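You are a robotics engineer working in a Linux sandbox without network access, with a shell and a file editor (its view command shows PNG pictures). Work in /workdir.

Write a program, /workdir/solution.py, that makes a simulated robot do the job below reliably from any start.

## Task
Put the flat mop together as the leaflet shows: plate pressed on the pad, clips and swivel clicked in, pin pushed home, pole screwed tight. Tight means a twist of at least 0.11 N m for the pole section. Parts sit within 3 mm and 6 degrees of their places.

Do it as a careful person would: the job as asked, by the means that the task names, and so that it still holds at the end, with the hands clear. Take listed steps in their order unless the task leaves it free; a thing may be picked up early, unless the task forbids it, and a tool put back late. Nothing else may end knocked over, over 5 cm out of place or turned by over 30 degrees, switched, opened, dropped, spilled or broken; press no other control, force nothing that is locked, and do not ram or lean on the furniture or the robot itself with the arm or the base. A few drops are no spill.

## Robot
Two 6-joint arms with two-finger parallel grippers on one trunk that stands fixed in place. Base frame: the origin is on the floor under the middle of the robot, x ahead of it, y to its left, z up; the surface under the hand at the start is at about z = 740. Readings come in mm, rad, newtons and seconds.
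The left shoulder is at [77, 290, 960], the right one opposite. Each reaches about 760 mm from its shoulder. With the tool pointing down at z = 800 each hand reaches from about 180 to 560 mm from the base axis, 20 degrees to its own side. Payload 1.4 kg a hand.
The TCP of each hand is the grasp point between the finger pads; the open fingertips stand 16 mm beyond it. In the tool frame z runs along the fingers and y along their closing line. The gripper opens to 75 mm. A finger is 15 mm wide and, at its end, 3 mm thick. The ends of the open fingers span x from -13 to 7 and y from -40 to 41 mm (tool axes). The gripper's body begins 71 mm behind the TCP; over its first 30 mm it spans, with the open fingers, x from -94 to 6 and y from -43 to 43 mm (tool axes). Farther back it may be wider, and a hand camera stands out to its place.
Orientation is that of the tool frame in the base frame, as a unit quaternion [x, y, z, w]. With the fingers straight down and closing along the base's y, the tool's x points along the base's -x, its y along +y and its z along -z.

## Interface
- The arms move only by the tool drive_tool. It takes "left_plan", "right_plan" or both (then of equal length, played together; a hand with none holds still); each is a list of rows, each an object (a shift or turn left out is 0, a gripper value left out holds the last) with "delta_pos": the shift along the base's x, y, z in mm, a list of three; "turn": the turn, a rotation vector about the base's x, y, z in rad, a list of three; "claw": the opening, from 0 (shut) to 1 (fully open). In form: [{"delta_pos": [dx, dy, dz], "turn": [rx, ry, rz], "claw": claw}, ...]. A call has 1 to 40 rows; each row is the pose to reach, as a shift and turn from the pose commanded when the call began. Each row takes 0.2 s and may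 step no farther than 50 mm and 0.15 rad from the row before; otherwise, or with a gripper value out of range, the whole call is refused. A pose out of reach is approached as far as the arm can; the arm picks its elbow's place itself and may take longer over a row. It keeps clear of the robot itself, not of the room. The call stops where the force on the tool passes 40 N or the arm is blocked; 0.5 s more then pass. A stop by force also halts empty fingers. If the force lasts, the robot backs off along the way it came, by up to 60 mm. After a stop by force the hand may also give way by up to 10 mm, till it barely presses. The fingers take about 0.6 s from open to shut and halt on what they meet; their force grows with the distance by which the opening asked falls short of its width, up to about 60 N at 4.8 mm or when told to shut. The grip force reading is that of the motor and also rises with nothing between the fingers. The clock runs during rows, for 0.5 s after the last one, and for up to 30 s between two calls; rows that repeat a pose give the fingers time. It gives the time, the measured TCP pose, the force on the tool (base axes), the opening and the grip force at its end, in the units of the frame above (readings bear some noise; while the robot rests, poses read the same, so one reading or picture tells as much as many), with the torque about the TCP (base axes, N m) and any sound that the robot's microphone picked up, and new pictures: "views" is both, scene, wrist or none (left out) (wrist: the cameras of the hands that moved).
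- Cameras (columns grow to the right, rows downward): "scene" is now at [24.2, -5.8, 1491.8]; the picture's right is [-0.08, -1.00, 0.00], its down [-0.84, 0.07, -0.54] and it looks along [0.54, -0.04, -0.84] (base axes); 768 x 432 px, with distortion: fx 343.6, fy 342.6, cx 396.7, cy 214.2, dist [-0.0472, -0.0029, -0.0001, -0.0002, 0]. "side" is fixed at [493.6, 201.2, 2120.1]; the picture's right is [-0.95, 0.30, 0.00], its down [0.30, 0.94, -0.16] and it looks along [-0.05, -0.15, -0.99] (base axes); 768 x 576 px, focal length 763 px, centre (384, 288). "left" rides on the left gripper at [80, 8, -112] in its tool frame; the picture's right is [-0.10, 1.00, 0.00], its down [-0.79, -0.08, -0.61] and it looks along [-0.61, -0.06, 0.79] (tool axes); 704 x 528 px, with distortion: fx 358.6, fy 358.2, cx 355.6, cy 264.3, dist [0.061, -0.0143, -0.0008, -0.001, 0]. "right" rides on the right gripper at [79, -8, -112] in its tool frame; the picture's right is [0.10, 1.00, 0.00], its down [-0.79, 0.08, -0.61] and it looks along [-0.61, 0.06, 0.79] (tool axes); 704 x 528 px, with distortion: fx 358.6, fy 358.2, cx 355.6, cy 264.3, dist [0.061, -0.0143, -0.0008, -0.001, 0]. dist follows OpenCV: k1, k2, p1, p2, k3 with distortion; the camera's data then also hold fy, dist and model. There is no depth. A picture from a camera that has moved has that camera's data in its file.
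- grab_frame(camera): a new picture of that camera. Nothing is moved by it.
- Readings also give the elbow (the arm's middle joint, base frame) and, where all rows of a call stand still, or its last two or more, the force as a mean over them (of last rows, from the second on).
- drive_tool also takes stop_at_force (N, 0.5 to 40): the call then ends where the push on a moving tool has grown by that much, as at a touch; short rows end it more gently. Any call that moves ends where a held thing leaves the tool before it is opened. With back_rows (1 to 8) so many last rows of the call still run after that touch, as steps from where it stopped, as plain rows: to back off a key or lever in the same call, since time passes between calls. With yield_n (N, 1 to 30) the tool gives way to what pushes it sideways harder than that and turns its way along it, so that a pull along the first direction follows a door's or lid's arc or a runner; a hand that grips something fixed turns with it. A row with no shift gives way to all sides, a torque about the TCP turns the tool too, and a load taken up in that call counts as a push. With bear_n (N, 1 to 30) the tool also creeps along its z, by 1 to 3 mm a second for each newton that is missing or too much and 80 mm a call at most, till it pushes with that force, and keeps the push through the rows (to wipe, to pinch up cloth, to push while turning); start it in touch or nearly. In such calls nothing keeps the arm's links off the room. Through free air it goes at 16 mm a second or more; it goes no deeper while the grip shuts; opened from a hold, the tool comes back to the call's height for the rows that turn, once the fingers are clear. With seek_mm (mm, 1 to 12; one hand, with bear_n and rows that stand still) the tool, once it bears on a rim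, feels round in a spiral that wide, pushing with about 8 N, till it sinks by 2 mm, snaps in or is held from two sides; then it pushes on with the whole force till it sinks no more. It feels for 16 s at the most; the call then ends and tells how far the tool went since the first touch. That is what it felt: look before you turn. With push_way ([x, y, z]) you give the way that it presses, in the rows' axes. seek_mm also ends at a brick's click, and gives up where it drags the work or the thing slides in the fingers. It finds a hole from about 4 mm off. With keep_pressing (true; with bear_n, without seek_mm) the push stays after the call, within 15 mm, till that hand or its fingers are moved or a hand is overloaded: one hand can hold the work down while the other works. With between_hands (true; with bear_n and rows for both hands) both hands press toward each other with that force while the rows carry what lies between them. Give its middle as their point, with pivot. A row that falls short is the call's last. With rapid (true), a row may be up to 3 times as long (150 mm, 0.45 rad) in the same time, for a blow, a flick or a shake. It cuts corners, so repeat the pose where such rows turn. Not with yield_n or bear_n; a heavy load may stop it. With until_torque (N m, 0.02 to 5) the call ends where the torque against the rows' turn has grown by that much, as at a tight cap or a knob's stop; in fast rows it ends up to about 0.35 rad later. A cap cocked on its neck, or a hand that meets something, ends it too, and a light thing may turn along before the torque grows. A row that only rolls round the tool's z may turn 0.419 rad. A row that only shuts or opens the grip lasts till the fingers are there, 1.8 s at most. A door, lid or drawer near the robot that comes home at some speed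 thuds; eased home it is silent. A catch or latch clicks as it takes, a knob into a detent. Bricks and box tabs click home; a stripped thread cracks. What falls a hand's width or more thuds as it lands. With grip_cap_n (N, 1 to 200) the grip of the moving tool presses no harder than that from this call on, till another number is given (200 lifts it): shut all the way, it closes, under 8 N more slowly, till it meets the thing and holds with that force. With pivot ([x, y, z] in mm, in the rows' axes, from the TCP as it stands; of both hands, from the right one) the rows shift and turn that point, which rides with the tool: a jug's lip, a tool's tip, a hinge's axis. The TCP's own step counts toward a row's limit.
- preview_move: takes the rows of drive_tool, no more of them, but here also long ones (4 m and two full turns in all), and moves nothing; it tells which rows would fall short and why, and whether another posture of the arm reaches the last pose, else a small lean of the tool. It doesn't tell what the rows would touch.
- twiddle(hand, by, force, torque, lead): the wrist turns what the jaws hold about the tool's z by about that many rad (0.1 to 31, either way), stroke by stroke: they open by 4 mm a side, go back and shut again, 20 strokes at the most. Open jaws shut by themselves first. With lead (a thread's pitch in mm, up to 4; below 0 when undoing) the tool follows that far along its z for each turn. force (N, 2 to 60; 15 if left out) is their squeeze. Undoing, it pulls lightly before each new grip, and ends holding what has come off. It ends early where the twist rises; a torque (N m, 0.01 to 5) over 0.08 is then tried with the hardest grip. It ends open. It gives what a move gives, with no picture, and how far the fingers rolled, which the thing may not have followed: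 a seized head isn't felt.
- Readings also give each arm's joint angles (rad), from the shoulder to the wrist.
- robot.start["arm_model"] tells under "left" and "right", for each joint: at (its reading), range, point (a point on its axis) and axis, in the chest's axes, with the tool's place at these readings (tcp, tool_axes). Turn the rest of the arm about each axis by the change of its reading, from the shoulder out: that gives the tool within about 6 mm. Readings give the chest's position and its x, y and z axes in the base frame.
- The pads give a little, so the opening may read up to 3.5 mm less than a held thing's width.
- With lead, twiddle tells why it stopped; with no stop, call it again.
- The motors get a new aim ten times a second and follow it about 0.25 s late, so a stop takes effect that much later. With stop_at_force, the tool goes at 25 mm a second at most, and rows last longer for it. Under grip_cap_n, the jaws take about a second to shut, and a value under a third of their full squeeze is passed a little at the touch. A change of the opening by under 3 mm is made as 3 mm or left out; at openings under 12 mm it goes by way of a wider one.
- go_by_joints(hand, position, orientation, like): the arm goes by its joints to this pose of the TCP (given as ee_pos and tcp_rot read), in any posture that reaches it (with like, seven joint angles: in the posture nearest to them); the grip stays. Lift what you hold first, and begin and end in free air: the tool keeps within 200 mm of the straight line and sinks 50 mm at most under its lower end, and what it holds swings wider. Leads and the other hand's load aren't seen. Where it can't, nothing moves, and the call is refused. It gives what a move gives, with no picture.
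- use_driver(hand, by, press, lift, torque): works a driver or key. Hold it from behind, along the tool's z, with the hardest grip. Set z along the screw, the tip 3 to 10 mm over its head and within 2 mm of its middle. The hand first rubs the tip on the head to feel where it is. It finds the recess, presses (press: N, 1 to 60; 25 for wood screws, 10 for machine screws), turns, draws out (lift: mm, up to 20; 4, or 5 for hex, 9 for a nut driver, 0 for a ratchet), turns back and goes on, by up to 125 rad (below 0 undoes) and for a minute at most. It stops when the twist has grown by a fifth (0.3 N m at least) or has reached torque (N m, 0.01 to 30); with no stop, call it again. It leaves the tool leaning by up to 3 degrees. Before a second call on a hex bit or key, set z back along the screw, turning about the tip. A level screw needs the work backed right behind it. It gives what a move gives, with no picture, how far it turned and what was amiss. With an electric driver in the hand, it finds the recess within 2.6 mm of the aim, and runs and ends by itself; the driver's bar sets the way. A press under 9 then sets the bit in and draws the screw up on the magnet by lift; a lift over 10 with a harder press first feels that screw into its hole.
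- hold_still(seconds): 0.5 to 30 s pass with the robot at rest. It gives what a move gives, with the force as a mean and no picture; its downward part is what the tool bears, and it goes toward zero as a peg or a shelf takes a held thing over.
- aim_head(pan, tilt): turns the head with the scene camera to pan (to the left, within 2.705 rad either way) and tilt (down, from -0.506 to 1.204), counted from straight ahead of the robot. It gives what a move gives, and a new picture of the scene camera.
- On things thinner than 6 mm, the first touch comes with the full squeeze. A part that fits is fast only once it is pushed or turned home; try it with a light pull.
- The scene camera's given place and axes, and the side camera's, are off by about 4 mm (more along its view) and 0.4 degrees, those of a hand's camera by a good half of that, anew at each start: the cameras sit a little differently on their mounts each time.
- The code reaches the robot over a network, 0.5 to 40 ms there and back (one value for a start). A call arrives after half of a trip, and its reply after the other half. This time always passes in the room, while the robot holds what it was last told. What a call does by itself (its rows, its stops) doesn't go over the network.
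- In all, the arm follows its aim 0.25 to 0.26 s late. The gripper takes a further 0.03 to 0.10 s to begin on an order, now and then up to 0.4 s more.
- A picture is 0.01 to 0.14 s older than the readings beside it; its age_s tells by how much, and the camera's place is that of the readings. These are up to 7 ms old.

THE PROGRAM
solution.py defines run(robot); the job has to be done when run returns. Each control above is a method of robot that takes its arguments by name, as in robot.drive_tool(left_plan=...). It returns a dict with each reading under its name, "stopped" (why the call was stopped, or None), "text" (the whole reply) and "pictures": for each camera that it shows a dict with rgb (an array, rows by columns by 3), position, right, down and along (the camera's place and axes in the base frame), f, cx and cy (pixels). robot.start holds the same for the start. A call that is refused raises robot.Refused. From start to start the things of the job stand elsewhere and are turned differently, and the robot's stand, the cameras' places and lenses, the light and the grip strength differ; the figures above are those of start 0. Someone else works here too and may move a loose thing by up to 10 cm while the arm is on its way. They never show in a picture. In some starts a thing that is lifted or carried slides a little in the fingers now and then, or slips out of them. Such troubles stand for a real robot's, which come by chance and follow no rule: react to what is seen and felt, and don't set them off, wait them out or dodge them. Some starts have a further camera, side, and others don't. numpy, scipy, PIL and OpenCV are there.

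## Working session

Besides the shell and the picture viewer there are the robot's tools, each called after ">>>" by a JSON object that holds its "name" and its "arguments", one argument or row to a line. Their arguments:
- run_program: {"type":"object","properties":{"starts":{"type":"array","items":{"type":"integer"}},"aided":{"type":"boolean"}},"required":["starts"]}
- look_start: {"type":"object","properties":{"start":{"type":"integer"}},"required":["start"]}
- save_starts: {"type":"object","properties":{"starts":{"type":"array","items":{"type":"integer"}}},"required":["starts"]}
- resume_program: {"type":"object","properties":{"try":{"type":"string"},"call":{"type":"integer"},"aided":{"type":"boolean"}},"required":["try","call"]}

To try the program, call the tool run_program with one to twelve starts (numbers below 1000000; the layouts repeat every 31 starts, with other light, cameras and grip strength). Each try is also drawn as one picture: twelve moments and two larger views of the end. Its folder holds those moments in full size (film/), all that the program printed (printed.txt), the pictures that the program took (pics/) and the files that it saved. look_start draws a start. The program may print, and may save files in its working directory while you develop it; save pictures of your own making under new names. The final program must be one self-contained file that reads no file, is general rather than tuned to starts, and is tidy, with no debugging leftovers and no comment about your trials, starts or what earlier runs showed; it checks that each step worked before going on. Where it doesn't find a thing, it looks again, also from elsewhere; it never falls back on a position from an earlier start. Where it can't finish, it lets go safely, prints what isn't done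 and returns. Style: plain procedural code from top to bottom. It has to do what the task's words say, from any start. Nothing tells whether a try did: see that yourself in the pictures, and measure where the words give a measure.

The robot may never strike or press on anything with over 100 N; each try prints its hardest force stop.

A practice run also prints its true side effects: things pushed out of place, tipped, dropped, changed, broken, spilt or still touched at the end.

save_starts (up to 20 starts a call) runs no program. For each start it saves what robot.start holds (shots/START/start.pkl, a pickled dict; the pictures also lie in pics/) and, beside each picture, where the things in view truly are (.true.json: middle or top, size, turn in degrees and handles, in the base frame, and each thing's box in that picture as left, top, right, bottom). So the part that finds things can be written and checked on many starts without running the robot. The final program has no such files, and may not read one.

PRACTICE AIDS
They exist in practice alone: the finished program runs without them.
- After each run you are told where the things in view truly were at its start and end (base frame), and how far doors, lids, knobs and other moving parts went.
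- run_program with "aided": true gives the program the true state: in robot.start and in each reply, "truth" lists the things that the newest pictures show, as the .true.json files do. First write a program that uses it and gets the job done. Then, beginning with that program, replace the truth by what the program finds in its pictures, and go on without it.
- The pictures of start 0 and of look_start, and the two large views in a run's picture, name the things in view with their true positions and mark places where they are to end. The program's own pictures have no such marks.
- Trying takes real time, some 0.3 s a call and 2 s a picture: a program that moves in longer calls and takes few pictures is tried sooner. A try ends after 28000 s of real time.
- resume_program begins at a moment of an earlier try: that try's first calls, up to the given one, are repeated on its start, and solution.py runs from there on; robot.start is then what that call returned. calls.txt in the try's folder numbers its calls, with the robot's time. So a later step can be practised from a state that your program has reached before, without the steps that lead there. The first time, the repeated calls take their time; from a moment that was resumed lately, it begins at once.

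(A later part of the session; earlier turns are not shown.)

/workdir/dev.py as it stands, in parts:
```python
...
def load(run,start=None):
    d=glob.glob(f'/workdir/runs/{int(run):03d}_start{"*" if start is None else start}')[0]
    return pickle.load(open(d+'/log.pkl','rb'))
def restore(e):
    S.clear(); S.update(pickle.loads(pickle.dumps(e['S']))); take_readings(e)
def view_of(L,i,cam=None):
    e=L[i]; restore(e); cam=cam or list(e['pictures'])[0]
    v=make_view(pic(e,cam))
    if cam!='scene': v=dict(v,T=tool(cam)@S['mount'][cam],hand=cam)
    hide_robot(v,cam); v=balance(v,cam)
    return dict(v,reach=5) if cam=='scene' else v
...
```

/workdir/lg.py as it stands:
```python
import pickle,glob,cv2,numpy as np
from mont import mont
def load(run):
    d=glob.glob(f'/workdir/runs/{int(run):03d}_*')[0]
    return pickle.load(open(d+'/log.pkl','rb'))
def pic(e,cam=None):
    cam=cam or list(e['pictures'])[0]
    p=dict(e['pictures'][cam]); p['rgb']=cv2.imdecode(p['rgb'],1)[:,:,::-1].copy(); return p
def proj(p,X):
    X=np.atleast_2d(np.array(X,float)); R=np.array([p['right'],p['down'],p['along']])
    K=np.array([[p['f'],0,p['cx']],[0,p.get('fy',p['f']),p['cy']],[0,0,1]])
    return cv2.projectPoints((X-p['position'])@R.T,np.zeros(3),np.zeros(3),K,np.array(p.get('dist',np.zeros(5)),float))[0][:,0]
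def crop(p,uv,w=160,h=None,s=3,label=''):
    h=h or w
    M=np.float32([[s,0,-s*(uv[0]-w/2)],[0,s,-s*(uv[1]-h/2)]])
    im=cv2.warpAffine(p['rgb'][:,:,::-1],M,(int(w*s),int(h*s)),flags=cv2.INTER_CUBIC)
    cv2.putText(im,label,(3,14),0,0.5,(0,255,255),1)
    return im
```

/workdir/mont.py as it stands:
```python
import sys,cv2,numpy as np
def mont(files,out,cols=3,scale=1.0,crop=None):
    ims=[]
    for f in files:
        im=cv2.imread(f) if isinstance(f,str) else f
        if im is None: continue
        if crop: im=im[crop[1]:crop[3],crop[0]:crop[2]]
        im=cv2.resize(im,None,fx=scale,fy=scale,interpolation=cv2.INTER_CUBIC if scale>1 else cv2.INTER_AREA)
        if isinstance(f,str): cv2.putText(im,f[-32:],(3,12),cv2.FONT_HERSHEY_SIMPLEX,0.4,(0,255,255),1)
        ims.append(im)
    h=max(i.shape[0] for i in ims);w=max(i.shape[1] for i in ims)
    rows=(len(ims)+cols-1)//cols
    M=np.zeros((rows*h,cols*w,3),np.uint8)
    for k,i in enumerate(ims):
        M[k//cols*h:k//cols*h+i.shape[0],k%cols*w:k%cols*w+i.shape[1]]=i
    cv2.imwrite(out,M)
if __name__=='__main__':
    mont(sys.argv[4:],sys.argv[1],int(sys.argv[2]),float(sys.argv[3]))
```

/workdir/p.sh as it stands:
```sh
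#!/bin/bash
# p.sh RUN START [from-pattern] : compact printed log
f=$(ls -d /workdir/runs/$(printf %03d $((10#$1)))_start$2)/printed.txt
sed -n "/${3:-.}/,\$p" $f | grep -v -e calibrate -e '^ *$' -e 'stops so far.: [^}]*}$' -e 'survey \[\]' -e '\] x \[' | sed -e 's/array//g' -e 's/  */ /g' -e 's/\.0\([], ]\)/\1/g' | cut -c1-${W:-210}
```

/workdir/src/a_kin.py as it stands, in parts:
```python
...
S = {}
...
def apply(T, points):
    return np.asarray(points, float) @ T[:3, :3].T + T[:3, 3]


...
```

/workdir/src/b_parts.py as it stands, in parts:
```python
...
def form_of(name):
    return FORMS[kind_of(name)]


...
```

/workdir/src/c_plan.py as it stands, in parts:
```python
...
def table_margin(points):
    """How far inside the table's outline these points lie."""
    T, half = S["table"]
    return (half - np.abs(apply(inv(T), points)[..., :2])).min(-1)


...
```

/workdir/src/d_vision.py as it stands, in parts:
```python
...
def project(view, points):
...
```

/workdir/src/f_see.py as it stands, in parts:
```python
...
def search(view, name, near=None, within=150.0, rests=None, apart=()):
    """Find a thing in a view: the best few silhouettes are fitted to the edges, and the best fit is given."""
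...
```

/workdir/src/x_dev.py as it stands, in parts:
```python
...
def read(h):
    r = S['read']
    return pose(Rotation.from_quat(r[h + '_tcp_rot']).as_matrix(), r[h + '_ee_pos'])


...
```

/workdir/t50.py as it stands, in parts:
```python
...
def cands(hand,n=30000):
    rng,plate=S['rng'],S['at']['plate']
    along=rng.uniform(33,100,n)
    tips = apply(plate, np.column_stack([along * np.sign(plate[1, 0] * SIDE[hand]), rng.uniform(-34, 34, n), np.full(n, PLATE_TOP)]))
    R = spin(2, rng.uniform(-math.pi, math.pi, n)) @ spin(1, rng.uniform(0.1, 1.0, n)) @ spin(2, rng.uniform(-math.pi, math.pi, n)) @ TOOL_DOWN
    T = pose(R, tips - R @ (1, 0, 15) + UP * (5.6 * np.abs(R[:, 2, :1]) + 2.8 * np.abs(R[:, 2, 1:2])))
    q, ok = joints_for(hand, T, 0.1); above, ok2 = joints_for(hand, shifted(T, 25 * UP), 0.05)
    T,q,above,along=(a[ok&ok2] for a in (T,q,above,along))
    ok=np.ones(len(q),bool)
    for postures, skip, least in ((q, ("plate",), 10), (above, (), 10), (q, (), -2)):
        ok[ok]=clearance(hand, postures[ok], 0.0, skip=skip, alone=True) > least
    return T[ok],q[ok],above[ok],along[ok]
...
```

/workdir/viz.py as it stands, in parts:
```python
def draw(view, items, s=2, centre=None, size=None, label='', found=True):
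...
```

```bash
cd /workdir && W=200 ./p.sh 37 8 "STEP first clip" | grep -v "stroke\|went on\|route\|spot\|at grasp\|adrift\|afresh" | awk '/STEP pin/{exit} {print}' | cut -c1-200 | head -120 | grep -v "press \(6\|11\|15\|19\|24\) "
```

```text
[74 t=132] STEP first clip clicked in
[80 t=147] plan clip1 left final 26 tilts [0.07 0. ] [428.01 151.52 752.7 ]
[85 t=154] plan clip1 left final 26 tilts [0.15 0. ] [428.01 151.52 752.7 ]
[93 t=166] load clip1 0.72 28 [-2.12 0.19 -0.6 0. 0.75 0.37]
[95 t=170] load clip1 0.95 37 [ 0.55 0.27 -0.68 -0.41 0.53 -0.07]
[98 t=173] seat clip1 0.96 0.8 [ 0.25 0.76 13.98 0.12 0.47 -0.02] <plate [408, 14, 761] -101 0> <clip [444, 261, 751] -10 0> <clip [435, 146, 777] 78 2>
[102 t=184] seat clip1 0.95 0.8 [ 0.28 0.66 2.64 -0.71 -0.19 -0.04] <plate [408, 14, 761] -101 0> <clip [444, 261, 751] -10 0> <clip [435, 146, 765] 78 1>
[102 t=184] insert clip1 0 2.6 0.7 [ 0.3 -0.2 4.1]
[105 t=188] REPLY drive_tool None {'heard': 'snap'}
[108 t=193] STEP second clip clicked in
[112 t=198] plan clip2 left final 26 tilts [24.88 25. ] [ 375.83 -113.83 752.7 ]
[120 t=213] load clip2 0.7 31 [ 0.76 0.17 -1.09 -0.33 -0.24 0.6 ]
[122 t=218] load clip2 0.76 34 [ 0.71 0.05 -0.62 -0.19 0.2 0.06]
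[125 t=222] seat clip2 0.65 0.7 [ 0.31 0.59 13.2 -0.13 0.28 -0.1 ] <plate [408, 13, 761] -101 0> <clip [380, -119, 777] -102 1> <clip [435, 145, 764] 78 0>
[132 t=245] seat clip2 0.57 0.74 [-2.75 -2.02 7.25 -0.06 0.7 -0.03] <plate [408, 13, 761] -101 0> <clip [382, -122, 771] -102 1> <clip [435, 145, 764] 78 0>
[132 t=245] insert clip2 0 7.2 3.5 [-0.1 0.4 3.8]
[136 t=253] seat clip2 0.79 0.71 [ 0.37 0.28 18.29 0.93 -0.06 0.07] <plate [408, 13, 761] -101 0> <clip [381, -119, 782] -102 0> <clip [435, 145, 764] 78 0>
[144 t=264] seat clip2 0.45 0.68 [-0.22 -0.57 3.11 -1.21 0.12 0.24] <plate [408, 13, 761] -101 0> <clip [381, -120, 767] -102 1> <clip [435, 145, 764] 78 0>
[144 t=264] insert clip2 1 3.1 0.7 [0.6 0.3 3.9]
[151 t=278] press 29 [-0.6 1.2 24.7] []
[152 t=279] press 29 [-1.1 1. 24. ] []
[153 t=280] press 29 [-1.8 2.1 26.1] []
[154 t=281] press 34 [-1.4 0.2 25.4] []
[155 t=284] TROUBLE the clip doesn't click
[165 t=304] look round {'leaflet': 0.93, 'holder': 0.62, 'pole': 0.6, 'socket': 0.64, 'pin': 0.6, 'fork': 0.76, 'clip2': 0.76} {'clip2'}
[165 t=304] STEP second clip clicked in
[173 t=318] examine clip2 3 (0.66, 0.93, ([0.01, 0.01, 1. ]), ([428.87, 299.29, 749.52])) <clip [435, 295, 751] -91 0> <clip [435, 145, 764] 78 0>
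[173 t=318] plan clip2 left final 26 tilts [24.66 25. ] [ 375.64 -115.39 752.7 ]
[181 t=337] load clip2 0.8 38 [ 0.03 0.06 0.39 -0.12 0.01 -0.17]
[183 t=342] load clip2 0.86 42 [ 1.31 0.22 0.99 -0.02 -0.73 0.13]
[186 t=346] seat clip2 0.72 0.7 [-0.43 1.39 13.12 0.13 0.1 -0.52] <plate [408, 13, 761] -102 0> <clip [381, -120, 776] -102 1> <clip [435, 145, 764] 78 0>
[190 t=357] seat clip2 0.64 0.72 [-1.15 -0.85 8.43 0.17 0.35 -0.36] <plate [408, 13, 761] -102 0> <clip [383, -121, 771] -102 1> <clip [435, 145, 764] 78 0>
[190 t=357] insert clip2 0 8.4 1.5 [-1.9 1.4 6. ]
[194 t=366] seat clip2 0.73 0.69 [-0.11 -0.49 14.19 -0.16 0.01 0.09] <plate [408, 13, 761] -102 0> <clip [382, -120, 778] -102 1> <clip [435, 145, 764] 78 0>
[200 t=373] seat clip2 0.72 0.69 [ 0.04 -0.39 1.21 -0.45 -0.05 0.06] <plate [408, 13, 761] -102 0> <clip [381, -119, 765] -102 1> <clip [435, 145, 764] 78 0>
[200 t=373] insert clip2 1 1.2 0.4 [-0.2 0.6 2.7]
[204 t=382] REPLY drive_tool None {'heard': 'snap'}
[207 t=387] STEP fork clicked in
[211 t=393] plan fork left relay 34 tilts [24.77 25. ] [430. 294.43 753. ]
[219 t=411] load fork 0.78 47 [-0.87 -0.04 -0.42 -0.12 0.41 -0.31]
[221 t=417] load fork 0.73 43 [-0.1 -0.06 0.04 -0.14 0.06 0.2 ]
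[222 t=420] set down fork [-0.6 -0.61 -1.5 -0.19 -0.04 -0.31]
[225 t=424] plan fork left relay 34 tilts [39.82 50. ] [430. 340. 740.]
[233 t=440] load fork 0.82 44 [-0.21 0.13 0.66 0.24 -0.54 -0.04]
[235 t=446] load fork 0.72 38 [-1.3 -0.35 1.77 0.14 -0.85 -0.09]
[236 t=450] set down fork [ 1.84 -1.5 -3.34 -0.54 -0.82 -0.67]
[239 t=453] plan fork left final 26 tilts [4.73 5. ] [400.7 18.73 752.5 ]
[247 t=468] load fork 0.6 46 [-0.73 0. 1.11 0.05 -1.63 -0.2 ]
[249 t=475] load fork 0.67 54 [ 1.51 0.44 -0.82 -0.17 0.86 1.02]
[252 t=479] seat fork 0.52 0.65 [-2.77 -1.8 25.25 0.29 2.95 -0.6 ] <plate [408, 14, 761] -102 0> <fork [405, 13, 803] -101 1>
[257 t=493] seat fork 0.4 0.62 [-0.13 1.65 20.31 0.89 0.5 -0.24] <plate [408, 14, 761] -102 0> <fork [407, 11, 798] -100 1>
[257 t=493] insert fork 0 20.3 1.8 [-0.1 0.2 6.5]
[261 t=502] seat fork 0.54 0.7 [ 2.59 -0.49 25.87 -0.43 -0.9 0.54] <plate [408, 14, 761] -102 0> <fork [406, 10, 805] -100 2>
[269 t=513] seat fork 0.57 0.68 [-1.45 1.13 11.98 0.9 -0.04 0.05] <plate [408, 14, 761] -102 0> <fork [408, 14, 791] -100 1>
[273 t=516] seat fork 0.49 0.66 [-1.22 1.27 -0.12 0.96 0.03 0.14] <plate [408, 14, 761] -102 0> <fork [408, 14, 779] -101 1>
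[273 t=516] insert fork 1 -0.1 1.8 [-0.3 0.6 3.9]
[276 t=524] REPLY drive_tool None {'heard': 'snap'}
[279 t=529] STEP socket set in the fork
[284 t=540] plan socket right final 29 tilts [29.79 30. ] [402.28 19.72 777.5 ]
[292 t=557] load socket 0.78 79 [-0.23 0.42 -0.23 -0.49 -0.94 0.07]
[294 t=561] load socket 0.73 74 [-0.57 -0.01 1.58 0.3 -1.56 0.29]
[297 t=565] seat socket 0.67 0.83 [-0.49 0.4 35.49 0.22 0.12 0.05] <plate [408, 14, 761] -102 0> <socket [407, 13, 856] 78 3>
[301 t=575] seat socket 0.63 0.82 [-0.17 0.28 24.13 0.13 -0.03 -0.09] <plate [408, 14, 761] -102 0> <socket [407, 14, 845] 78 3>
[301 t=575] insert socket 0 24.1 0.4 [1.2 1. 5.2]
[305 t=584] seat socket 0.59 0.75 [-0.12 1.84 37.03 -1.2 0.3 0.08] <plate [408, 14, 761] -102 0> <socket [406, 14, 856] 78 3>
[315 t=599] seat socket 0.69 0.76 [ 1.13 -0.18 21.19 1.34 -0.8 2.11] <plate [408, 14, 761] -102 0> <socket [410, 14, 840] 78 4>
[319 t=603] seat socket 0.61 0.75 [ 2.67 -0.23 11.94 0.65 -1.29 3.02] <plate [408, 14, 761] -102 0> <socket [410, 15, 830] 79 3>
[323 t=605] seat socket 0.55 0.74 [ 3.23 -0.19 10.03 0.74 -1.62 3.61] <plate [408, 14, 761] -102 0> <socket [410, 16, 828] 79 3>
[327 t=608] seat socket 0.63 0.68 [ 3.49 -0.41 4.64 0.78 -0.82 3. ] <plate [408, 14, 761] -102 0> <socket [410, 16, 825] 79 3>
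[327 t=608] insert socket 1 4.6 3.5 [-1.8 -0.9 8.4]
[331 t=613] seat socket 0.68 0.75 [-0.84 -1.81 36.89 0.12 0.17 0. ] <plate [407, 13, 761] -103 0> <socket [409, 12, 855] 76 2>
[339 t=624] seat socket 0.66 0.75 [ 0.97 1.2 26.37 0.33 -0.12 1.17] <plate [407, 13, 761] -103 0> <socket [407, 14, 845] 76 2>
[339 t=624] insert socket 2 26.4 1.6 [0. 1.8 6.5]
[343 t=628] seat socket 0.66 0.76 [ 0.43 -0.26 36.18 -0.29 0.36 -0.32] <plate [407, 13, 761] -103 0> <socket [408, 14, 854] 75 2>
[353 t=643] seat socket 0.66 0.75 [-0.32 -0.06 25.06 0.33 -0.16 0.8 ] <plate [407, 13, 761] -103 0> <socket [408, 12, 843] 75 3>
[353 t=643] insert socket 3 25.1 0.3 [-0.8 -0.5 4.8]
[357 t=648] seat socket 0.67 0.76 [ 0.37 -0.71 37.13 -0.6 -0.24 -0.55] <plate [407, 13, 761] -103 0> <socket [408, 13, 855] 75 2>
[363 t=655] seat socket 0.65 0.75 [ 1.25 -0.08 24.97 0.42 -0.33 0.91] <plate [407, 13, 761] -103 0> <socket [409, 14, 843] 76 3>
[363 t=655] insert socket 4 25 1.3 [ 0.1 -1. 6.2]
[367 t=660] seat socket 0.67 0.77 [-0.67 -0.27 36.33 -0.38 0.3 -0.11] <plate [407, 13, 761] -103 0> <socket [408, 12, 855] 75 2>
[373 t=667] seat socket 0.65 0.74 [ 2.13 -2.03 26.77 0.02 -0.05 0.02] <plate [407, 13, 761] -103 0> <socket [410, 15, 845] 75 2>
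[373 t=667] insert socket 5 26.8 2.9 [-0.9 0.6 7.8]
[377 t=672] seat socket 0.67 0.76 [-0.44 -1.09 36.7 -0.25 0.23 -0.88] <plate [407, 13, 761] -103 0> <socket [409, 12, 855] 74 2>
[383 t=678] seat socket 0.66 0.76 [-0.43 1.14 26.48 0.5 -0.43 1.19] <plate [407, 14, 761] -103 0> <socket [407, 13, 845] 76 3>
[383 t=678] insert socket 6 26.5 1.3 [ 0. -0.4 6.3]
[387 t=683] seat socket 0.68 0.75 [-0.17 -1.33 36.76 -0.49 0.21 -1.06] <plate [407, 14, 761] -103 0> <socket [409, 13, 855] 75 2>
[395 t=694] seat socket 0.64 0.74 [ 1.51 -0.17 24.55 -0.08 -0.65 1.96] <plate [407, 14, 761] -103 0> <socket [408, 14, 843] 76 2>
[395 t=694] insert socket 7 24.5 1.5 [-0.2 -0.6 3.1]
[399 t=699] seat socket 0.68 0.76 [-0.22 -0.96 37.42 -0.52 0.25 -1.4 ] <plate [407, 13, 761] -103 0> <socket [409, 13, 856] 74 2>
[407 t=710] seat socket 0.64 0.76 [-0.28 -0.11 24.9 -0.04 -0.17 1.57] <plate [407, 13, 761] -103 0> <socket [408, 12, 843] 76 2>
[407 t=710] insert socket 8 24.9 0.3 [0.3 1.5 4.7]
[411 t=714] seat socket 0.68 0.75 [-0.57 -1.24 36.25 -0.33 -0.22 -0.56] <plate [407, 13, 761] -103 0> <socket [409, 12, 854] 74 2>
[425 t=737] seat socket 0.64 0.76 [-0.26 2.35 26.55 0.15 -0.6 1.1 ] <plate [407, 13, 761] -103 0> <socket [406, 13, 845] 75 2>
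[425 t=737] insert socket 9 26.5 2.4 [-0.1 0.9 7. ]
[425 t=737] TROUBLE the socket doesn't go into its place
[439 t=765] look round {'leaflet': 0.93, 'holder': 0.62, 'pole': 0.6, 'socket': 0.66, 'pin': 0.59} {'socket'}
[439 t=765] STEP socket set in the fork
[448 t=785] examine socket 3 (0.83, 0.91, ([-0.01, -0.01, 1. ]), ([ 432.51, -480.46, 781.52])) <socket [436, -483, 782] 87 0>
[448 t=785] plan socket right final 29 tilts [30.37 30. ] [400.69 18.09 777.5 ]
[456 t=800] load socket 0.75 76 [-0.72 -0.21 -0.34 0.1 -0.37 -0.29]
[458 t=806] load socket 0.72 73 [-0.63 0.06 1.69 -0.13 -1.58 -0.13]
[461 t=810] seat socket 0.66 0.84 [-0.48 0.53 35.05 0.22 -0.21 0.43] <plate [407, 14, 761] -103 0> <socket [406, 13, 856] 77 3>
[464 t=816] seat socket 0.64 0.84 [ 1.07 -1.14 24.16 -0.18 -0.31 -0.41] <plate [407, 14, 761] -103 0> <socket [407, 14, 845] 76 2>
[464 t=816] insert socket 0 24.2 1.5 [1.2 1.2 5. ]
[468 t=827] seat socket 0.65 0.76 [-0.63 3.24 36.09 1.6 0.02 0.69] <plate [407, 14, 761] -103 0> <socket [405, 13, 855] 76 3>
[476 t=838] seat socket 0.59 0.75 [ 1.04 -0.55 22.57 -0.54 -0.24 1.3 ] <plate [407, 14, 761] -103 0> <socket [408, 14, 843] 76 1>
[480 t=842] seat socket 0.63 0.69 [ 2.94 -1.58 5.19 -1.28 -0.43 1.19] <plate [407, 14, 761] -103 0> <socket [408, 16, 826] 77 1>
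```

```bash
cd /workdir && cat > ins.py <<'EOF'
import re,glob,sys
for d in sorted(glob.glob('runs/0*_start*')):
    if int(d[5:8])<int(sys.argv[1]): continue
    out=[];lastn=None
    for l in open(d+'/printed.txt',errors='ignore'):
        m=re.search(r'\] insert (\w+) (\d+) (\S+) (\S+)',l)
        if m:
            if m[2]=='0': out.append([m[1],0,0,0])
            out[-1][1:]=int(m[2])+1,m[3],m[4]
        m=re.search(r'\] in seat socket \d+ (\S+) \d+ \[\s*(\S+)\s+(\S+).*<plate \[(.*?)\] .*<socket \[(.*?)\] (\S+) (\S+)>',l)
        if m:
            p=eval(m[4]);q=eval(m[5]); out.append(['S',f'x{m[2]}',f'true({q[0]-p[0]},{q[1]-p[1]})',f't{m[7]}'])
    print(d[5:],' '.join(f"{o[0][:4]}:{o[1]}({o[2]},{o[3]})" for o in out))
EOF
python3 ins.py 35 | cut -c1-330
```

```text
035_start1 plat:1(0.5,2.3) plat:1(6.2,0.4)
035_start12 plat:1(-1.4,1.1) clip:1(1.9,0.5) clip:1(1.7,0.8) fork:1(0.9,0.7) sock:1(-1.9,1.2) S:x-0.58(true(0.0,0.0),t0) pin:1(29.6,0.0) pole:2(10.5,2.8)
035_start13 plat:1(-0.2,1.3) clip:1(1.8,0.3) clip:1(1.9,0.6) fork:1(-0.1,0.6) sock:1(-0.5,0.4) S:x-0.99(true(0.0,0.0),t0) pin:1(29.4,0.6) pole:1(12.7,1.7)
035_start7 plat:1(0.2,1.0) clip:1(1.9,0.5) clip:1(1.5,0.2) fork:1(0.0,1.1) sock:1(-3.9,1.5) S:x0.33(true(0.0,0.0),t0) pin:1(30.0,0.4)
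036_start0 clip:1(1.9,0.4) clip:1(1.4,0.3) fork:1(0.0,1.4) sock:12(24.0,0.9) sock:12(24.2,0.3) sock:12(25.9,1.4) sock:12(25.7,1.6) sock:12(24.1,0.7) sock:12(25.8,2.8) sock:12(24.4,0.6) sock:12(2.2,1.6)
036_start1 clip:1(1.7,0.4) clip:1(2.0,0.3) fork:1(1.5,0.5) sock:3(0.0,0.4) S:x0.1(true(0.0,0.0),t0) S:x0.05(true(0.0,0.0),t0) pin:1(29.8,0.3) pole:1(8.2,1.6)
036_start11 clip:1(1.9,0.2) clip:1(2.8,0.5) fork:2(0.9,1.6) sock:1(-2.0,1.0) S:x-0.57(true(0.0,0.0),t0) pin:1(29.7,1.0) pole:2(12.7,4.8)
036_start3 
036_start7 
036_start8 
037_start0 clip:1(1.9,0.3) clip:1(1.5,0.1) fork:1(0.4,1.4) sock:2(0.3,1.0) S:x0.53(true(0.0,0.0),t0) pin:1(29.1,0.3) pole:1(13.3,1.1)
037_start2 clip:1(2.5,0.1) clip:1(2.3,1.0) fork:1(0.7,0.5) sock:2(-0.6,2.1) S:x-0.47(true(0.0,0.0),t0) pin:1(30.5,1.0) pole:1(12.7,0.2)
037_start3 clip:1(2.9,0.1) clip:1(1.3,0.6) fork:1(2.8,1.3) sock:2(-1.7,2.4) S:x-0.27(true(0.0,-1.0),t0) pin:1(30.0,0.8)
037_start4 clip:1(2.0,0.8) clip:1(2.1,0.3)
037_start5 clip:1(1.9,0.6) clip:1(1.1,0.2) fork:2(6.8,1.0) sock:1(-0.3,1.4) S:x-0.69(true(-1.0,0.0),t0) pin:1(30.3,0.7)
037_start6 clip:1(1.9,0.5) clip:1(1.3,0.7)
037_start8 clip:1(2.6,0.7) clip:2(3.1,0.7) clip:2(1.2,0.4) fork:2(-0.1,1.8) sock:10(26.5,2.4) sock:10(3.3,3.7) sock:10(24.0,2.0) sock:10(8.1,2.0) sock:8(-2.0,1.7) S:x-0.04(true(0.0,1.0),t0) pin:1(31.8,0.9) pin:1(33.4,4.1)
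037_start9 clip:1(2.9,0.3) clip:1(1.7,0.4) fork:1(0.0,1.5) sock:2(0.0,0.6) S:x0.55(true(0.0,0.0),t0) S:x0.51(true(0.0,0.0),t0) S:x-2.5(true(0.0,0.0),t0) sock:1(-2.1,1.9) S:x-0.5(true(0.0,-1.0),t0) S:x-0.79(true(0.0,-1.0),t0) S:x-0.18(true(0.0,-1.0),t0) S:x0.57(true(0.0,-1.0),t0) S:x-0.96(true(0.0,-1.0),t0)
```

```bash
cd /workdir && cat viz.py | head -30; cat > t55.py <<'EOF'
exec(open('dev.py').read())
L=load(37,8); ims=[]
for i in range(362,376):
    if L[i]['pictures']: print(i,list(L[i]['pictures']))
for i in (366,367,372,373):
    j=i
    while L[j+1]['pictures']: j+=1
    v=view_of(L,i); at=L[j+1]['S']['at']
    c=project(v,apply(at['socket'],(0,0,25))[None])[0]
    ims.append(draw(v,[(form_of(n),at[n]) for n in (['socket','fork'] if len(sys.argv)<2 else [])],2.4,c,(220,200),str(i)))
cv2.imwrite('v/a.png',np.vstack([np.hstack(ims[:2]),np.hstack(ims[2:])]))
EOF
python3 t55.py 1
```

```text
def draw(view, items, s=2, centre=None, size=None, label='', found=True):
    h, w = view['free'].shape
    if centre is None: centre, size = (w / 2, h / 2), (w, h)
    o = np.array(centre) - np.array(size) / 2
    M = np.float32([[s, 0, -s * o[0]], [0, s, -s * o[1]]])
    img = view['rgb'].copy(); img[view['free'] == 0, 0] += 30
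    im = cv2.warpAffine(np.clip(img[:, :, ::-1], 0, 255).astype(np.uint8), M, (int(size[0] * s), int(size[1] * s)), flags=cv2.INTER_CUBIC)
    for it in items:
        form, T = it[:2]
        X, uv, n, k, _ = visible_edges(view, form, T, it[2] if len(it) > 2 else ())
        if not len(X): continue
        off, q = find_edges(view, form['colour'], uv, n, k, 3)
        for a, b, c in zip(uv, off, q):
            col = (0, 255, 0) if c > 0.3 and abs(b) < 0.8 else (0, 255, 255) if c > 0.3 else (255, 0, 255)
            cv2.circle(im, tuple(np.round((a - o) * s * 8).astype(int)), 8, col, -1, cv2.LINE_AA, 3)
    cv2.putText(im, label, (3, 14), 0, 0.5, (0, 255, 255), 1)
    return im
362 ['right']
363 ['left']
366 ['right']
367 ['left']
372 ['right']
373 ['left']
```

View /workdir/v/a.png

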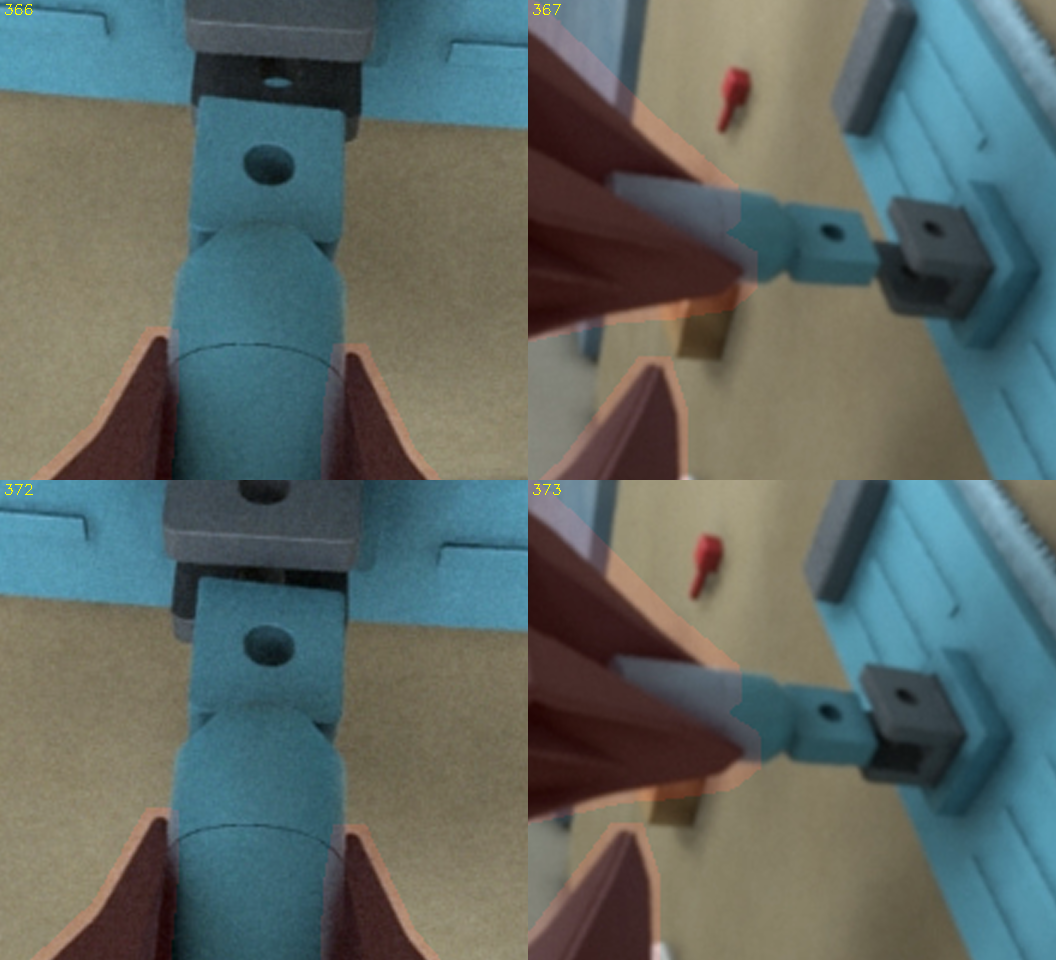

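```bash
cd /workdir && python3 t55.py >/dev/null; sed -n 75,194p src/d_vision.py
```

```text
        ok &= ~crosses(other["solids"], apply(back, view["T"][:3, 3]), apply(back, X), 0.3, 0.99)
        if other["colour"] == form["colour"]:
            ok &= flat[index] | ~crosses(other["painted"], apply(back, view["T"][:3, 3]), apply(back @ T, P + 1.2 * out), 0.0, 9.0)
    uv = project(view, X)
    h, w = view["free"].shape
    ok &= (uv > 4).all(1) & (uv < (w - 5, h - 5)).all(1) & ((X - view["T"][:3, 3]) @ view["T"][:3, 2] > 30)
    ok[ok] = view["free"][uv[ok, 1].round().astype(int), uv[ok, 0].round().astype(int)] > 0
    X, uv, index = X[ok], uv[ok], index[ok]
    t = project(view, X + 0.1 * form["tangent"][index] @ T[:3, :3].T) - uv
    normal = t[:, ::-1] * (1, -1) / np.maximum(np.linalg.norm(t, axis=1), 1e-9)[:, None]
    normal *= np.sign(((project(view, X + 0.1 * out[ok] @ T[:3, :3].T) - uv) * normal).sum(1))[:, None]
    return X, uv, normal, kind[index], index


def tint(rgb):
    """How far a colour leans to blue-green (above 0) or to red (below 0), whatever its brightness."""
    cool = (rgb[..., 1] + rgb[..., 2]) / 2
    return (cool - rgb[..., 0]) / (cool + rgb[..., 0] + 12)


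TINTS = {"teal": (0.13, 1.0), "grey": (-0.01, 0.13), "red": (-1.0, -0.28), "white": (-0.02, 0.2), "wood": (-0.35, -0.14),
         "paper": (-0.05, 0.06), "dark": (-0.1, 0.15)}


def find_edges(view, colour, uv, normal, kind, reach):
    """For each sample the offset of the best edge along its normal (px), and that edge's quality (0 to 1)."""
    s = np.arange(-reach - 3.0, reach + 3.01, 0.5)
    along = normal[:, ::-1] * (1, -1)
    grid = (uv[:, None] + normal[:, None] * s[None, :, None]).astype(np.float32)
    profile = sum(cv2.remap(view["rgb"], grid + (k * along[:, None]).astype(np.float32), None, cv2.INTER_LINEAR,
                            borderMode=cv2.BORDER_REPLICATE) for k in (-1.5, -0.5, 0.5, 1.5)) / 4
    n = len(s)
    inside, outside = profile[:, 1:n - 9], profile[:, 9:n - 1]
    step = profile[:, 3:n - 7] - profile[:, 7:n - 3]
    light = (inside.mean(2) + outside.mean(2)) / 2 + 15
    low, high = TINTS[colour]
    own = tint(inside)
    belongs = np.exp(-(np.maximum(0, np.maximum(low - own, own - high)) / 0.05) ** 2)
    change = own - tint(outside)
    if colour == "teal":
        change = np.maximum(change, 0)
    elif (kind == BORDER).any():
        change, belongs = np.minimum(change, 0), np.exp(-(np.maximum(0, np.maximum(-0.03 - own, own - 0.07)) / 0.04) ** 2)
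    hue_step = ((step[..., 1] + step[..., 2]) / 2 - step[..., 0]) / light * np.sign(change)
    outline = np.maximum(hue_step, 0) * np.clip(np.abs(change) / 0.08, 0, 1)
    if colour == "grey":
        shaded = (inside.mean(2) < 70) & (own > -0.07) & (own < 0.2)
        backdrop = (outside.mean(2) > 160) | (tint(outside) < -0.04) | (tint(outside) > 0.17) | (tint(outside) < 0.02) & (outside.mean(2) > 100)
        outline += 0.2 * np.maximum(-step.mean(2) / light, 0) * (shaded & backdrop)
        belongs = np.maximum(belongs, shaded)
    belongs = belongs * cv2.remap(view["free"], grid[:, 5:n - 5].copy(), None, cv2.INTER_NEAREST)
    response = np.where((kind == RIM)[:, None], np.maximum(step.mean(2) / light * (-1 if colour == "dark" else 1), 0), outline)
    mid = response[:, 1:-1]
    peak = (mid >= response[:, :-2]) & (mid > response[:, 2:])
    at = s[6:n - 6]
    strength = mid * belongs[:, 1:-1] * peak
    best = (np.sqrt(strength) * np.exp(-0.7 * (at / reach) ** 2)).argmax(1)
    rows = np.arange(len(uv))
    a, b, c = (response[rows, best + k] for k in range(3))
    offset = at[best] + 0.25 * np.clip((a - c) / np.minimum(a - 2 * b + c, -1e-6), -1, 1)
    return offset, np.clip((strength[rows, best] - 0.035) / 0.07, 0, 1)


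def belief(mm, degrees, R=None):
    """The information matrix for these uncertainties along and about the axes R."""
    W = np.diag(1 / np.r_[np.ones(3) * mm, np.radians(np.ones(3) * degrees)] ** 2)
    B = np.kron(np.eye(2), np.eye(3) if R is None else R)
    return B @ W @ B.T


def edge_jacobian(view, X, normal, origin):
    C = apply(inv(view["T"]), X)
    g = np.column_stack([normal, -(normal * C[:, :2]).sum(1) / C[:, 2]]) * (view["f"][0] / C[:, 2:])
    g = g @ view["T"][:3, :3].T
    return np.hstack([g, np.cross(X - origin, g)])


def body(pieces, T, prior, start=None):
    """Something to fit: shapes with their poses in a common frame, where that frame is expected and how surely."""
    return {"pieces": pieces, "T": T, "prior": prior, "start": T if start is None else start}


def fit(views, bodies, others=(), reaches=(10, 7, 5, 3, 2, 2)):
    """Fit the poses of some bodies to the edges in some views; a view with a "loose" prior is shifted as well.

    Gives for each body its pose, the share and number of its edge samples that were met, and its covariance.
    """
    origin, count = pose(None, bodies[0]["T"][:3, 3]), len(bodies)
    expected, poses = [b["T"] for b in bodies] + [origin] * len(views), [b["start"] for b in bodies] + [origin] * len(views)
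    prior = block_diag(*[b["prior"] for b in bodies], *[view.get("loose", belief(0.01, 0.001)) for view in views])
    for reach in reaches:
        J, offset, quality, owner = [np.zeros((0, len(prior)))], [np.zeros(0)], [np.zeros(0)], [np.zeros(0)]
        placed = [(k, form, poses[k] @ seat) for k, b in enumerate(bodies) for form, seat in b["pieces"]]
        for j, view in enumerate(views, count):
            view = dict(view, T=poses[j] @ inv(origin) @ view["T"])
            for k, form, T in placed:
                X, uv, normal, kind, _ = visible_edges(view, form, T, list(others) + [p[1:] for p in placed if p[2] is not T])
                if len(X):
                    o, w = find_edges(view, form["colour"], uv, normal, kind, min(reach, view.get("reach", 99)))
                    rows = np.zeros((len(X), len(prior)))
                    rows[:, 6 * k:6 * k + 6] = edge_jacobian(view, X, normal, poses[k][:3, 3])
                    rows[:, 6 * j:6 * j + 6] = -edge_jacobian(view, X, normal, poses[j][:3, 3])
                    J, offset, quality, owner = J + [rows], offset + [o], quality + [w], owner + [np.full(len(X), k)]
        J, offset, quality, owner = np.vstack(J), np.concatenate(offset), np.concatenate(quality), np.concatenate(owner)
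        away, d = np.concatenate([twist(T, T0) for T, T0 in zip(poses, expected)]), np.zeros(len(prior))
        for scale in np.geomspace(0.6 * reach, max(0.5, 0.15 * reach), 5):
            w = quality / (1 + ((offset - J @ d) / scale) ** 2) ** 2 / max(1.0, 0.3 * reach) ** 2
            H = J.T @ (J * w[:, None])
            d = np.linalg.solve(H + prior, J.T @ (w * offset) - prior @ away)
        poses = [nudged(T, d[6 * k:6 * k + 6]) for k, T in enumerate(poses)]
    for view, T in zip(views, poses[count:]):
        view["T"] = T @ inv(origin) @ view["T"] if "loose" in view else view["T"]
    pixels_per_mm = np.linalg.norm(J.reshape(len(J), len(poses), 6)[:, :count, :3], axis=(1, 2))
    good, C = quality * np.exp(-0.5 * ((offset - J @ d) / np.maximum(0.8, 0.35 * pixels_per_mm)) ** 2), np.linalg.inv(H + prior)
    return [{"T": poses[k], "score": good[owner == k].sum() / max(12, (owner == k).sum()), "count": good[owner == k].sum(),
             "cov": C[6 * k:6 * k + 6, 6 * k:6 * k + 6], "info": H[6 * k:6 * k + 6, 6 * k:6 * k + 6]} for k in range(count)]


def fit_one(view, form, T, prior, others=(), reaches=(10, 7, 5, 3, 2, 2), start=None):
    return fit([view], [body([(form, np.eye(4))], T, prior, start)], others, reaches)[0]
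```

View /workdir/v/a.png

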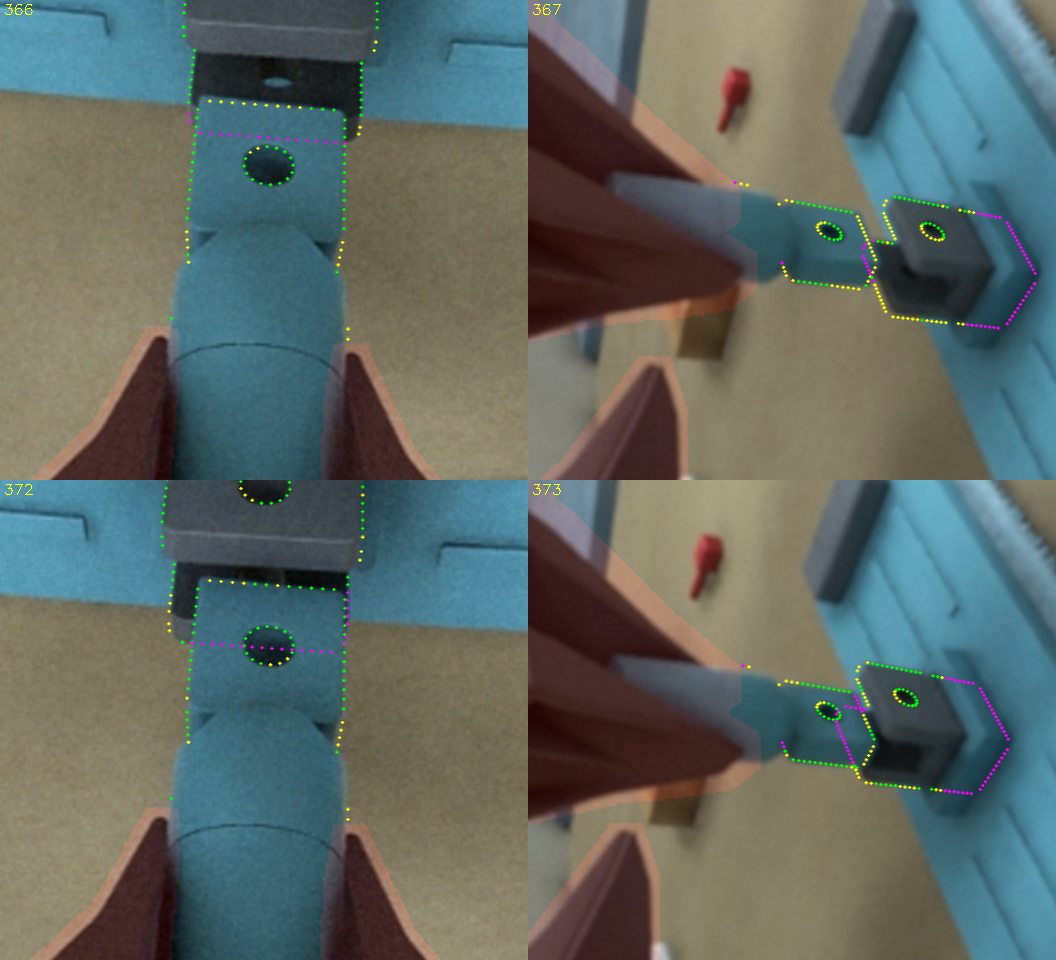

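```bash
cd /workdir && W=200 ./p.sh 37 0 "STEP pin started" | grep -v "stroke\|went on\|route\|adrift\|afresh" | head -16 | cut -c1-200
```

```text
[261 t=505] STEP pin started
[265 t=514] spot pin (0.87, 56, 0.6, ([ 4.42, 1.69, -1.35, 0.01, 0.04, -8.55]))
[265 t=514] plan pin right final 16 tilts [20.29 30. ] [379.48 -10.58 791.5 ]
[267 t=522] spot pin (0.85, 48, 9, ([-2.09, -2.37, 0.82, -0.08, 0.03, 2.72]))
[269 t=525] spot pin (0.96, 54, 9, ([ 0.49, 0.46, 2.45, 0.05, 0.48, -0.07]))
[270 t=528] at grasp [ 0.19 0.23 1.36 0.12 -0.25 -0.11]
[273 t=531] load pin 0.85 36 [-0.42 -0.05 -0.59 -0.05 0.42 0.11]
[275 t=538] load pin 0.91 38 [-0.14 0.04 0.69 -0.11 -1.08 0.17]
[277 t=538] seat pin 0.91 0.64 [ 0.78 -52.29 -0.33 -2.35 -0.08 -0.66] <plate [413, -26, 761] -111 0> <pin [356, -5, 790] -111 9>
[277 t=538] hold 13.917817405631181 True 0.29085415410554594 66.38760315071289 [ 20. 67. 59. 62. 42. -22.]
[289 t=555] seat pin 0.59 0.66 [ 0.56 -45.91 -0.52 2.56 -0.41 0.54] <plate [413, -26, 761] -111 0> <pin [363, -8, 788] -110 11>
[297 t=565] seat pin 0.53 0.67 [ -0.3 -29.05 -0.04 0.07 0.02 0.13] <plate [413, -26, 761] -111 0> <pin [378, -13, 788] -110 9>
[297 t=565] insert pin 0 29.1 0.3 [-1.9 -0.6 0.4]
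[301 t=567] seat pin 0.51 0.69 [ 0.02 -28.56 -0.43 0.87 0.06 -0.06] <plate [413, -26, 761] -111 0> <pin [378, -13, 788] -110 9>
[301 t=567] press 4 [-3.2 0.6 -0.7] [ 5.1 -0.8 17.5]
[305 t=569] seat pin 0.52 0.69 [ 0.14 -28.57 -0.44 1.27 -0.09 0.12] <plate [413, -26, 761] -111 0> <pin [378, -13, 788] -110 9>
```

```bash
cd /workdir && ls shots | head -40 | tr '\n' ' '; cat > t56.py <<'EOF'
exec(open('dev.py').read())
for d in sorted(glob.glob('runs/03[5-7]_start*')):
    L=pickle.load(open(d+'/log.pkl','rb')); 
    e=[e for e in L[:40] if 'leaflet' in e['S'].get('at',{})]
    if not e: continue
    restore(e[0]); T,h=S['table']; c=apply(T,np.array([(a*h[0],b*h[1],0) for a in(-1,1) for b in (-1,1)]))
    xs=np.arange(100,900.); m=table_margin(np.column_stack([xs,0*xs,0*xs]))>0
    print(d[5:],xs[m].min(),xs[m].max(),'leaflet',S['at']['leaflet'][:2,3].round(),'pad',S['at']['pad'][:2,3].round())
EOF
python3 t56.py
```

```text
0 1 10 11 12 13 14 15 16 17 18 19 2 20 21 22 23 24 25 26 27 28 29 3 30 4 5 6 7 8 9 035_start1 160.0 843.0 leaflet [ 660. -216.] pad [ 442. -124.]
035_start12 212.0 899.0 leaflet [739. 175.] pad [460.  70.]
035_start13 166.0 863.0 leaflet [ 705. -212.] pad [405. -53.]
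035_start7 252.0 899.0 leaflet [785. 120.] pad [524.  63.]
036_start0 237.0 899.0 leaflet [782.  11.] pad [505. -22.]
036_start1 161.0 843.0 leaflet [ 660. -216.] pad [ 442. -125.]
036_start11 162.0 853.0 leaflet [ 643. -231.] pad [392. -92.]
036_start3 162.0 864.0 leaflet [658. -15.] pad [426. -52.]
036_start7 251.0 899.0 leaflet [785. 120.] pad [524.  63.]
036_start8 293.0 899.0 leaflet [851. -66.] pad [638. -23.]
037_start0 239.0 899.0 leaflet [782.  12.] pad [504. -22.]
037_start2 202.0 899.0 leaflet [733. 100.] pad [502.  49.]
037_start3 167.0 865.0 leaflet [658. -16.] pad [426. -52.]
037_start4 167.0 861.0 leaflet [693.  16.] pad [436.  25.]
037_start5 249.0 899.0 leaflet [786. 110.] pad [502.  28.]
037_start6 205.0 899.0 leaflet [ 771. -114.] pad [ 512. -113.]
037_start8 291.0 899.0 leaflet [850. -65.] pad [638. -23.]
037_start9 206.0 899.0 leaflet [770. -44.] pad [525.  17.]
```

```bash
cd /workdir && sed -i 's/along \* np.sign(plate\[1, 0\] \* SIDE\[hand\])/along * rng.choice((-1,1),n)/' t50.py && (timeout 570 python3 t53.py "(0.15,0.35)" "(440,470)" "(-40,20,80)" > o1.txt &  timeout 570 python3 t53.py "(0.55,0.7)" "(440,470)" "(-40,20,80)" > o2.txt; wait); cat o1.txt o2.txt
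```

```text
0.15 440 -40 clips 8.0/6.8 0.1/0.1 fork 2.0/0.2 sock 0.2/0.2 pole 0.7/0.3 | l 21N a65 p0.8 s4.6 sq l52 | r 27N a34 p0.8 s2.9 sq l52
0.15 440 20 clips 6.5/8.9 0.1/0.1 fork 0.5/1.3 sock 0.2/0.2 pole 0.3/0.4 | l 22N a63 p0.8 s4.2 sq l52 | r 27N a34 p0.8 s3.1 sq l52
0.15 440 80 clips 4.7/99.0 0.1/0.1 fork 0.1/3.1 sock 0.2/0.4 pole 0.3/1.4 | l 27N a35 p0.8 s2.3 sq r52 | r 25N a46 p0.8 s4.9 sq r52
0.15 470 -40 clips 11.2/8.4 0.4/0.1 fork 3.1/0.8 sock 0.2/0.2 pole 1.0/0.3 | l 23N a57 p0.8 s4.7 sq r52 | r 25N a44 p0.8 s3.2 sq l52
0.15 470 20 clips 8.2/99.0 0.1/0.1 fork 1.3/2.2 sock 0.2/0.3 pole 0.4/0.7 | l 23N a49 p0.8 s4.4 sq l52 | r 27N a38 p0.8 s3.4 sq r52
0.15 470 80 clips 6.6/99.0 0.1/0.3 fork 0.3/4.2 sock 0.2/0.8 pole 0.4/1.6 | l 25N a34 p0.8 s2.5 sq r52 | r 27N a38 p0.8 s3.6 sq l52
0.35 440 -40 clips 6.5/7.1 0.4/0.1 fork 2.2/0.3 sock 0.1/0.3 pole 0.4/0.3 | r 27N a35 p0.6 s3.9 sq l36
0.35 440 20 clips 5.0/9.5 0.1/0.1 fork 0.5/1.2 sock 0.1/0.4 pole 0.4/0.4 | l 24N a44 p0.8 s4.6 sq l36 | r 27N a36 p0.8 s3.5 sq l40
0.35 440 80 clips 3.5/99.0 0.1/0.1 fork 0.2/3.0 sock 0.1/0.8 pole 0.4/1.0 | l 21N a66 p0.8 s4.2 sq r52 | r 26N a39 p0.8 s3.8 sq r52
0.35 470 -40 clips 8.0/8.8 0.8/0.1 fork 3.5/0.8 sock 0.1/0.4 pole 1.1/0.4 | r 27N a37 p0.6 s4.2 sq l36
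0.35 470 20 clips 6.7/99.0 0.1/0.1 fork 1.4/2.1 sock 0.1/0.6 pole 0.4/0.7 | l 26N a41 p0.8 s4.6 sq r52 | r 27N a36 p0.8 s3.9 sq l36
0.35 470 80 clips 5.7/99.0 0.1/0.1 fork 0.3/4.1 sock 0.2/1.3 pole 0.4/1.6 | l 21N a59 p0.8 s4.3 sq r52 | r 27N a36 p0.6 s4.7 sq r52
0.55 440 -40 clips 4.9/7.3 1.1/0.2 fork 2.2/0.3 sock 0.1/0.4 pole 0.4/0.4 | r 27N a36 p0.4 s4.8 sq l40
0.55 440 20 clips 3.3/9.8 0.2/0.1 fork 0.5/1.2 sock 0.1/0.4 pole 0.4/0.3 | r 26N a41 p0.6 s4.5 sq l36
0.55 440 80 clips 2.4/99.0 0.0/0.1 fork 0.2/3.0 sock 0.1/1.1 pole 0.4/1.1 | r 20N a73 p0.2 s5.9 sq l36
0.55 470 -40 clips 6.5/8.9 1.7/0.2 fork 4.3/0.8 sock 0.1/0.5 pole 1.1/0.4 | r 22N a64 p0.3 s5.4 sq l40
0.55 470 20 clips 5.1/99.0 0.4/0.2 fork 1.5/2.1 sock 0.1/0.9 pole 0.3/0.7 | r 21N a70 p-0.0 s6.2 sq l40
0.55 470 80 clips 3.9/99.0 0.1/0.2 fork 0.3/4.1 sock 0.1/1.5 pole 0.3/1.5 | l 25N a42 p0.8 s4.8 sq l36
0.7 440 -40 clips 3.6/7.2 1.9/0.2 fork 2.7/0.3 sock 0.1/0.4 pole 0.4/0.3 | r 0N a0 p0.7 s3.8 sq l40
0.7 440 20 clips 2.4/9.9 0.4/0.2 fork 0.5/1.2 sock 0.1/0.7 pole 0.4/0.4 | r 0N a0 p0.1 s5.8 sq l40
0.7 440 80 clips 1.6/99.0 0.0/0.2 fork 0.2/3.0 sock 0.1/1.4 pole 0.4/1.0
0.7 470 -40 clips 5.3/8.8 2.6/0.2 fork 99.0/0.8 sock 0.1/0.4 pole 1.1/0.4 | r 0N a0 p0.6 s4.2 sq l36
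0.7 470 20 clips 3.7/99.0 0.8/0.2 fork 1.5/2.1 sock 0.1/1.1 pole 0.4/0.7
0.7 470 80 clips 3.0/99.0 0.1/0.2 fork 0.3/4.0 sock 0.1/1.9 pole 0.4/1.6
```

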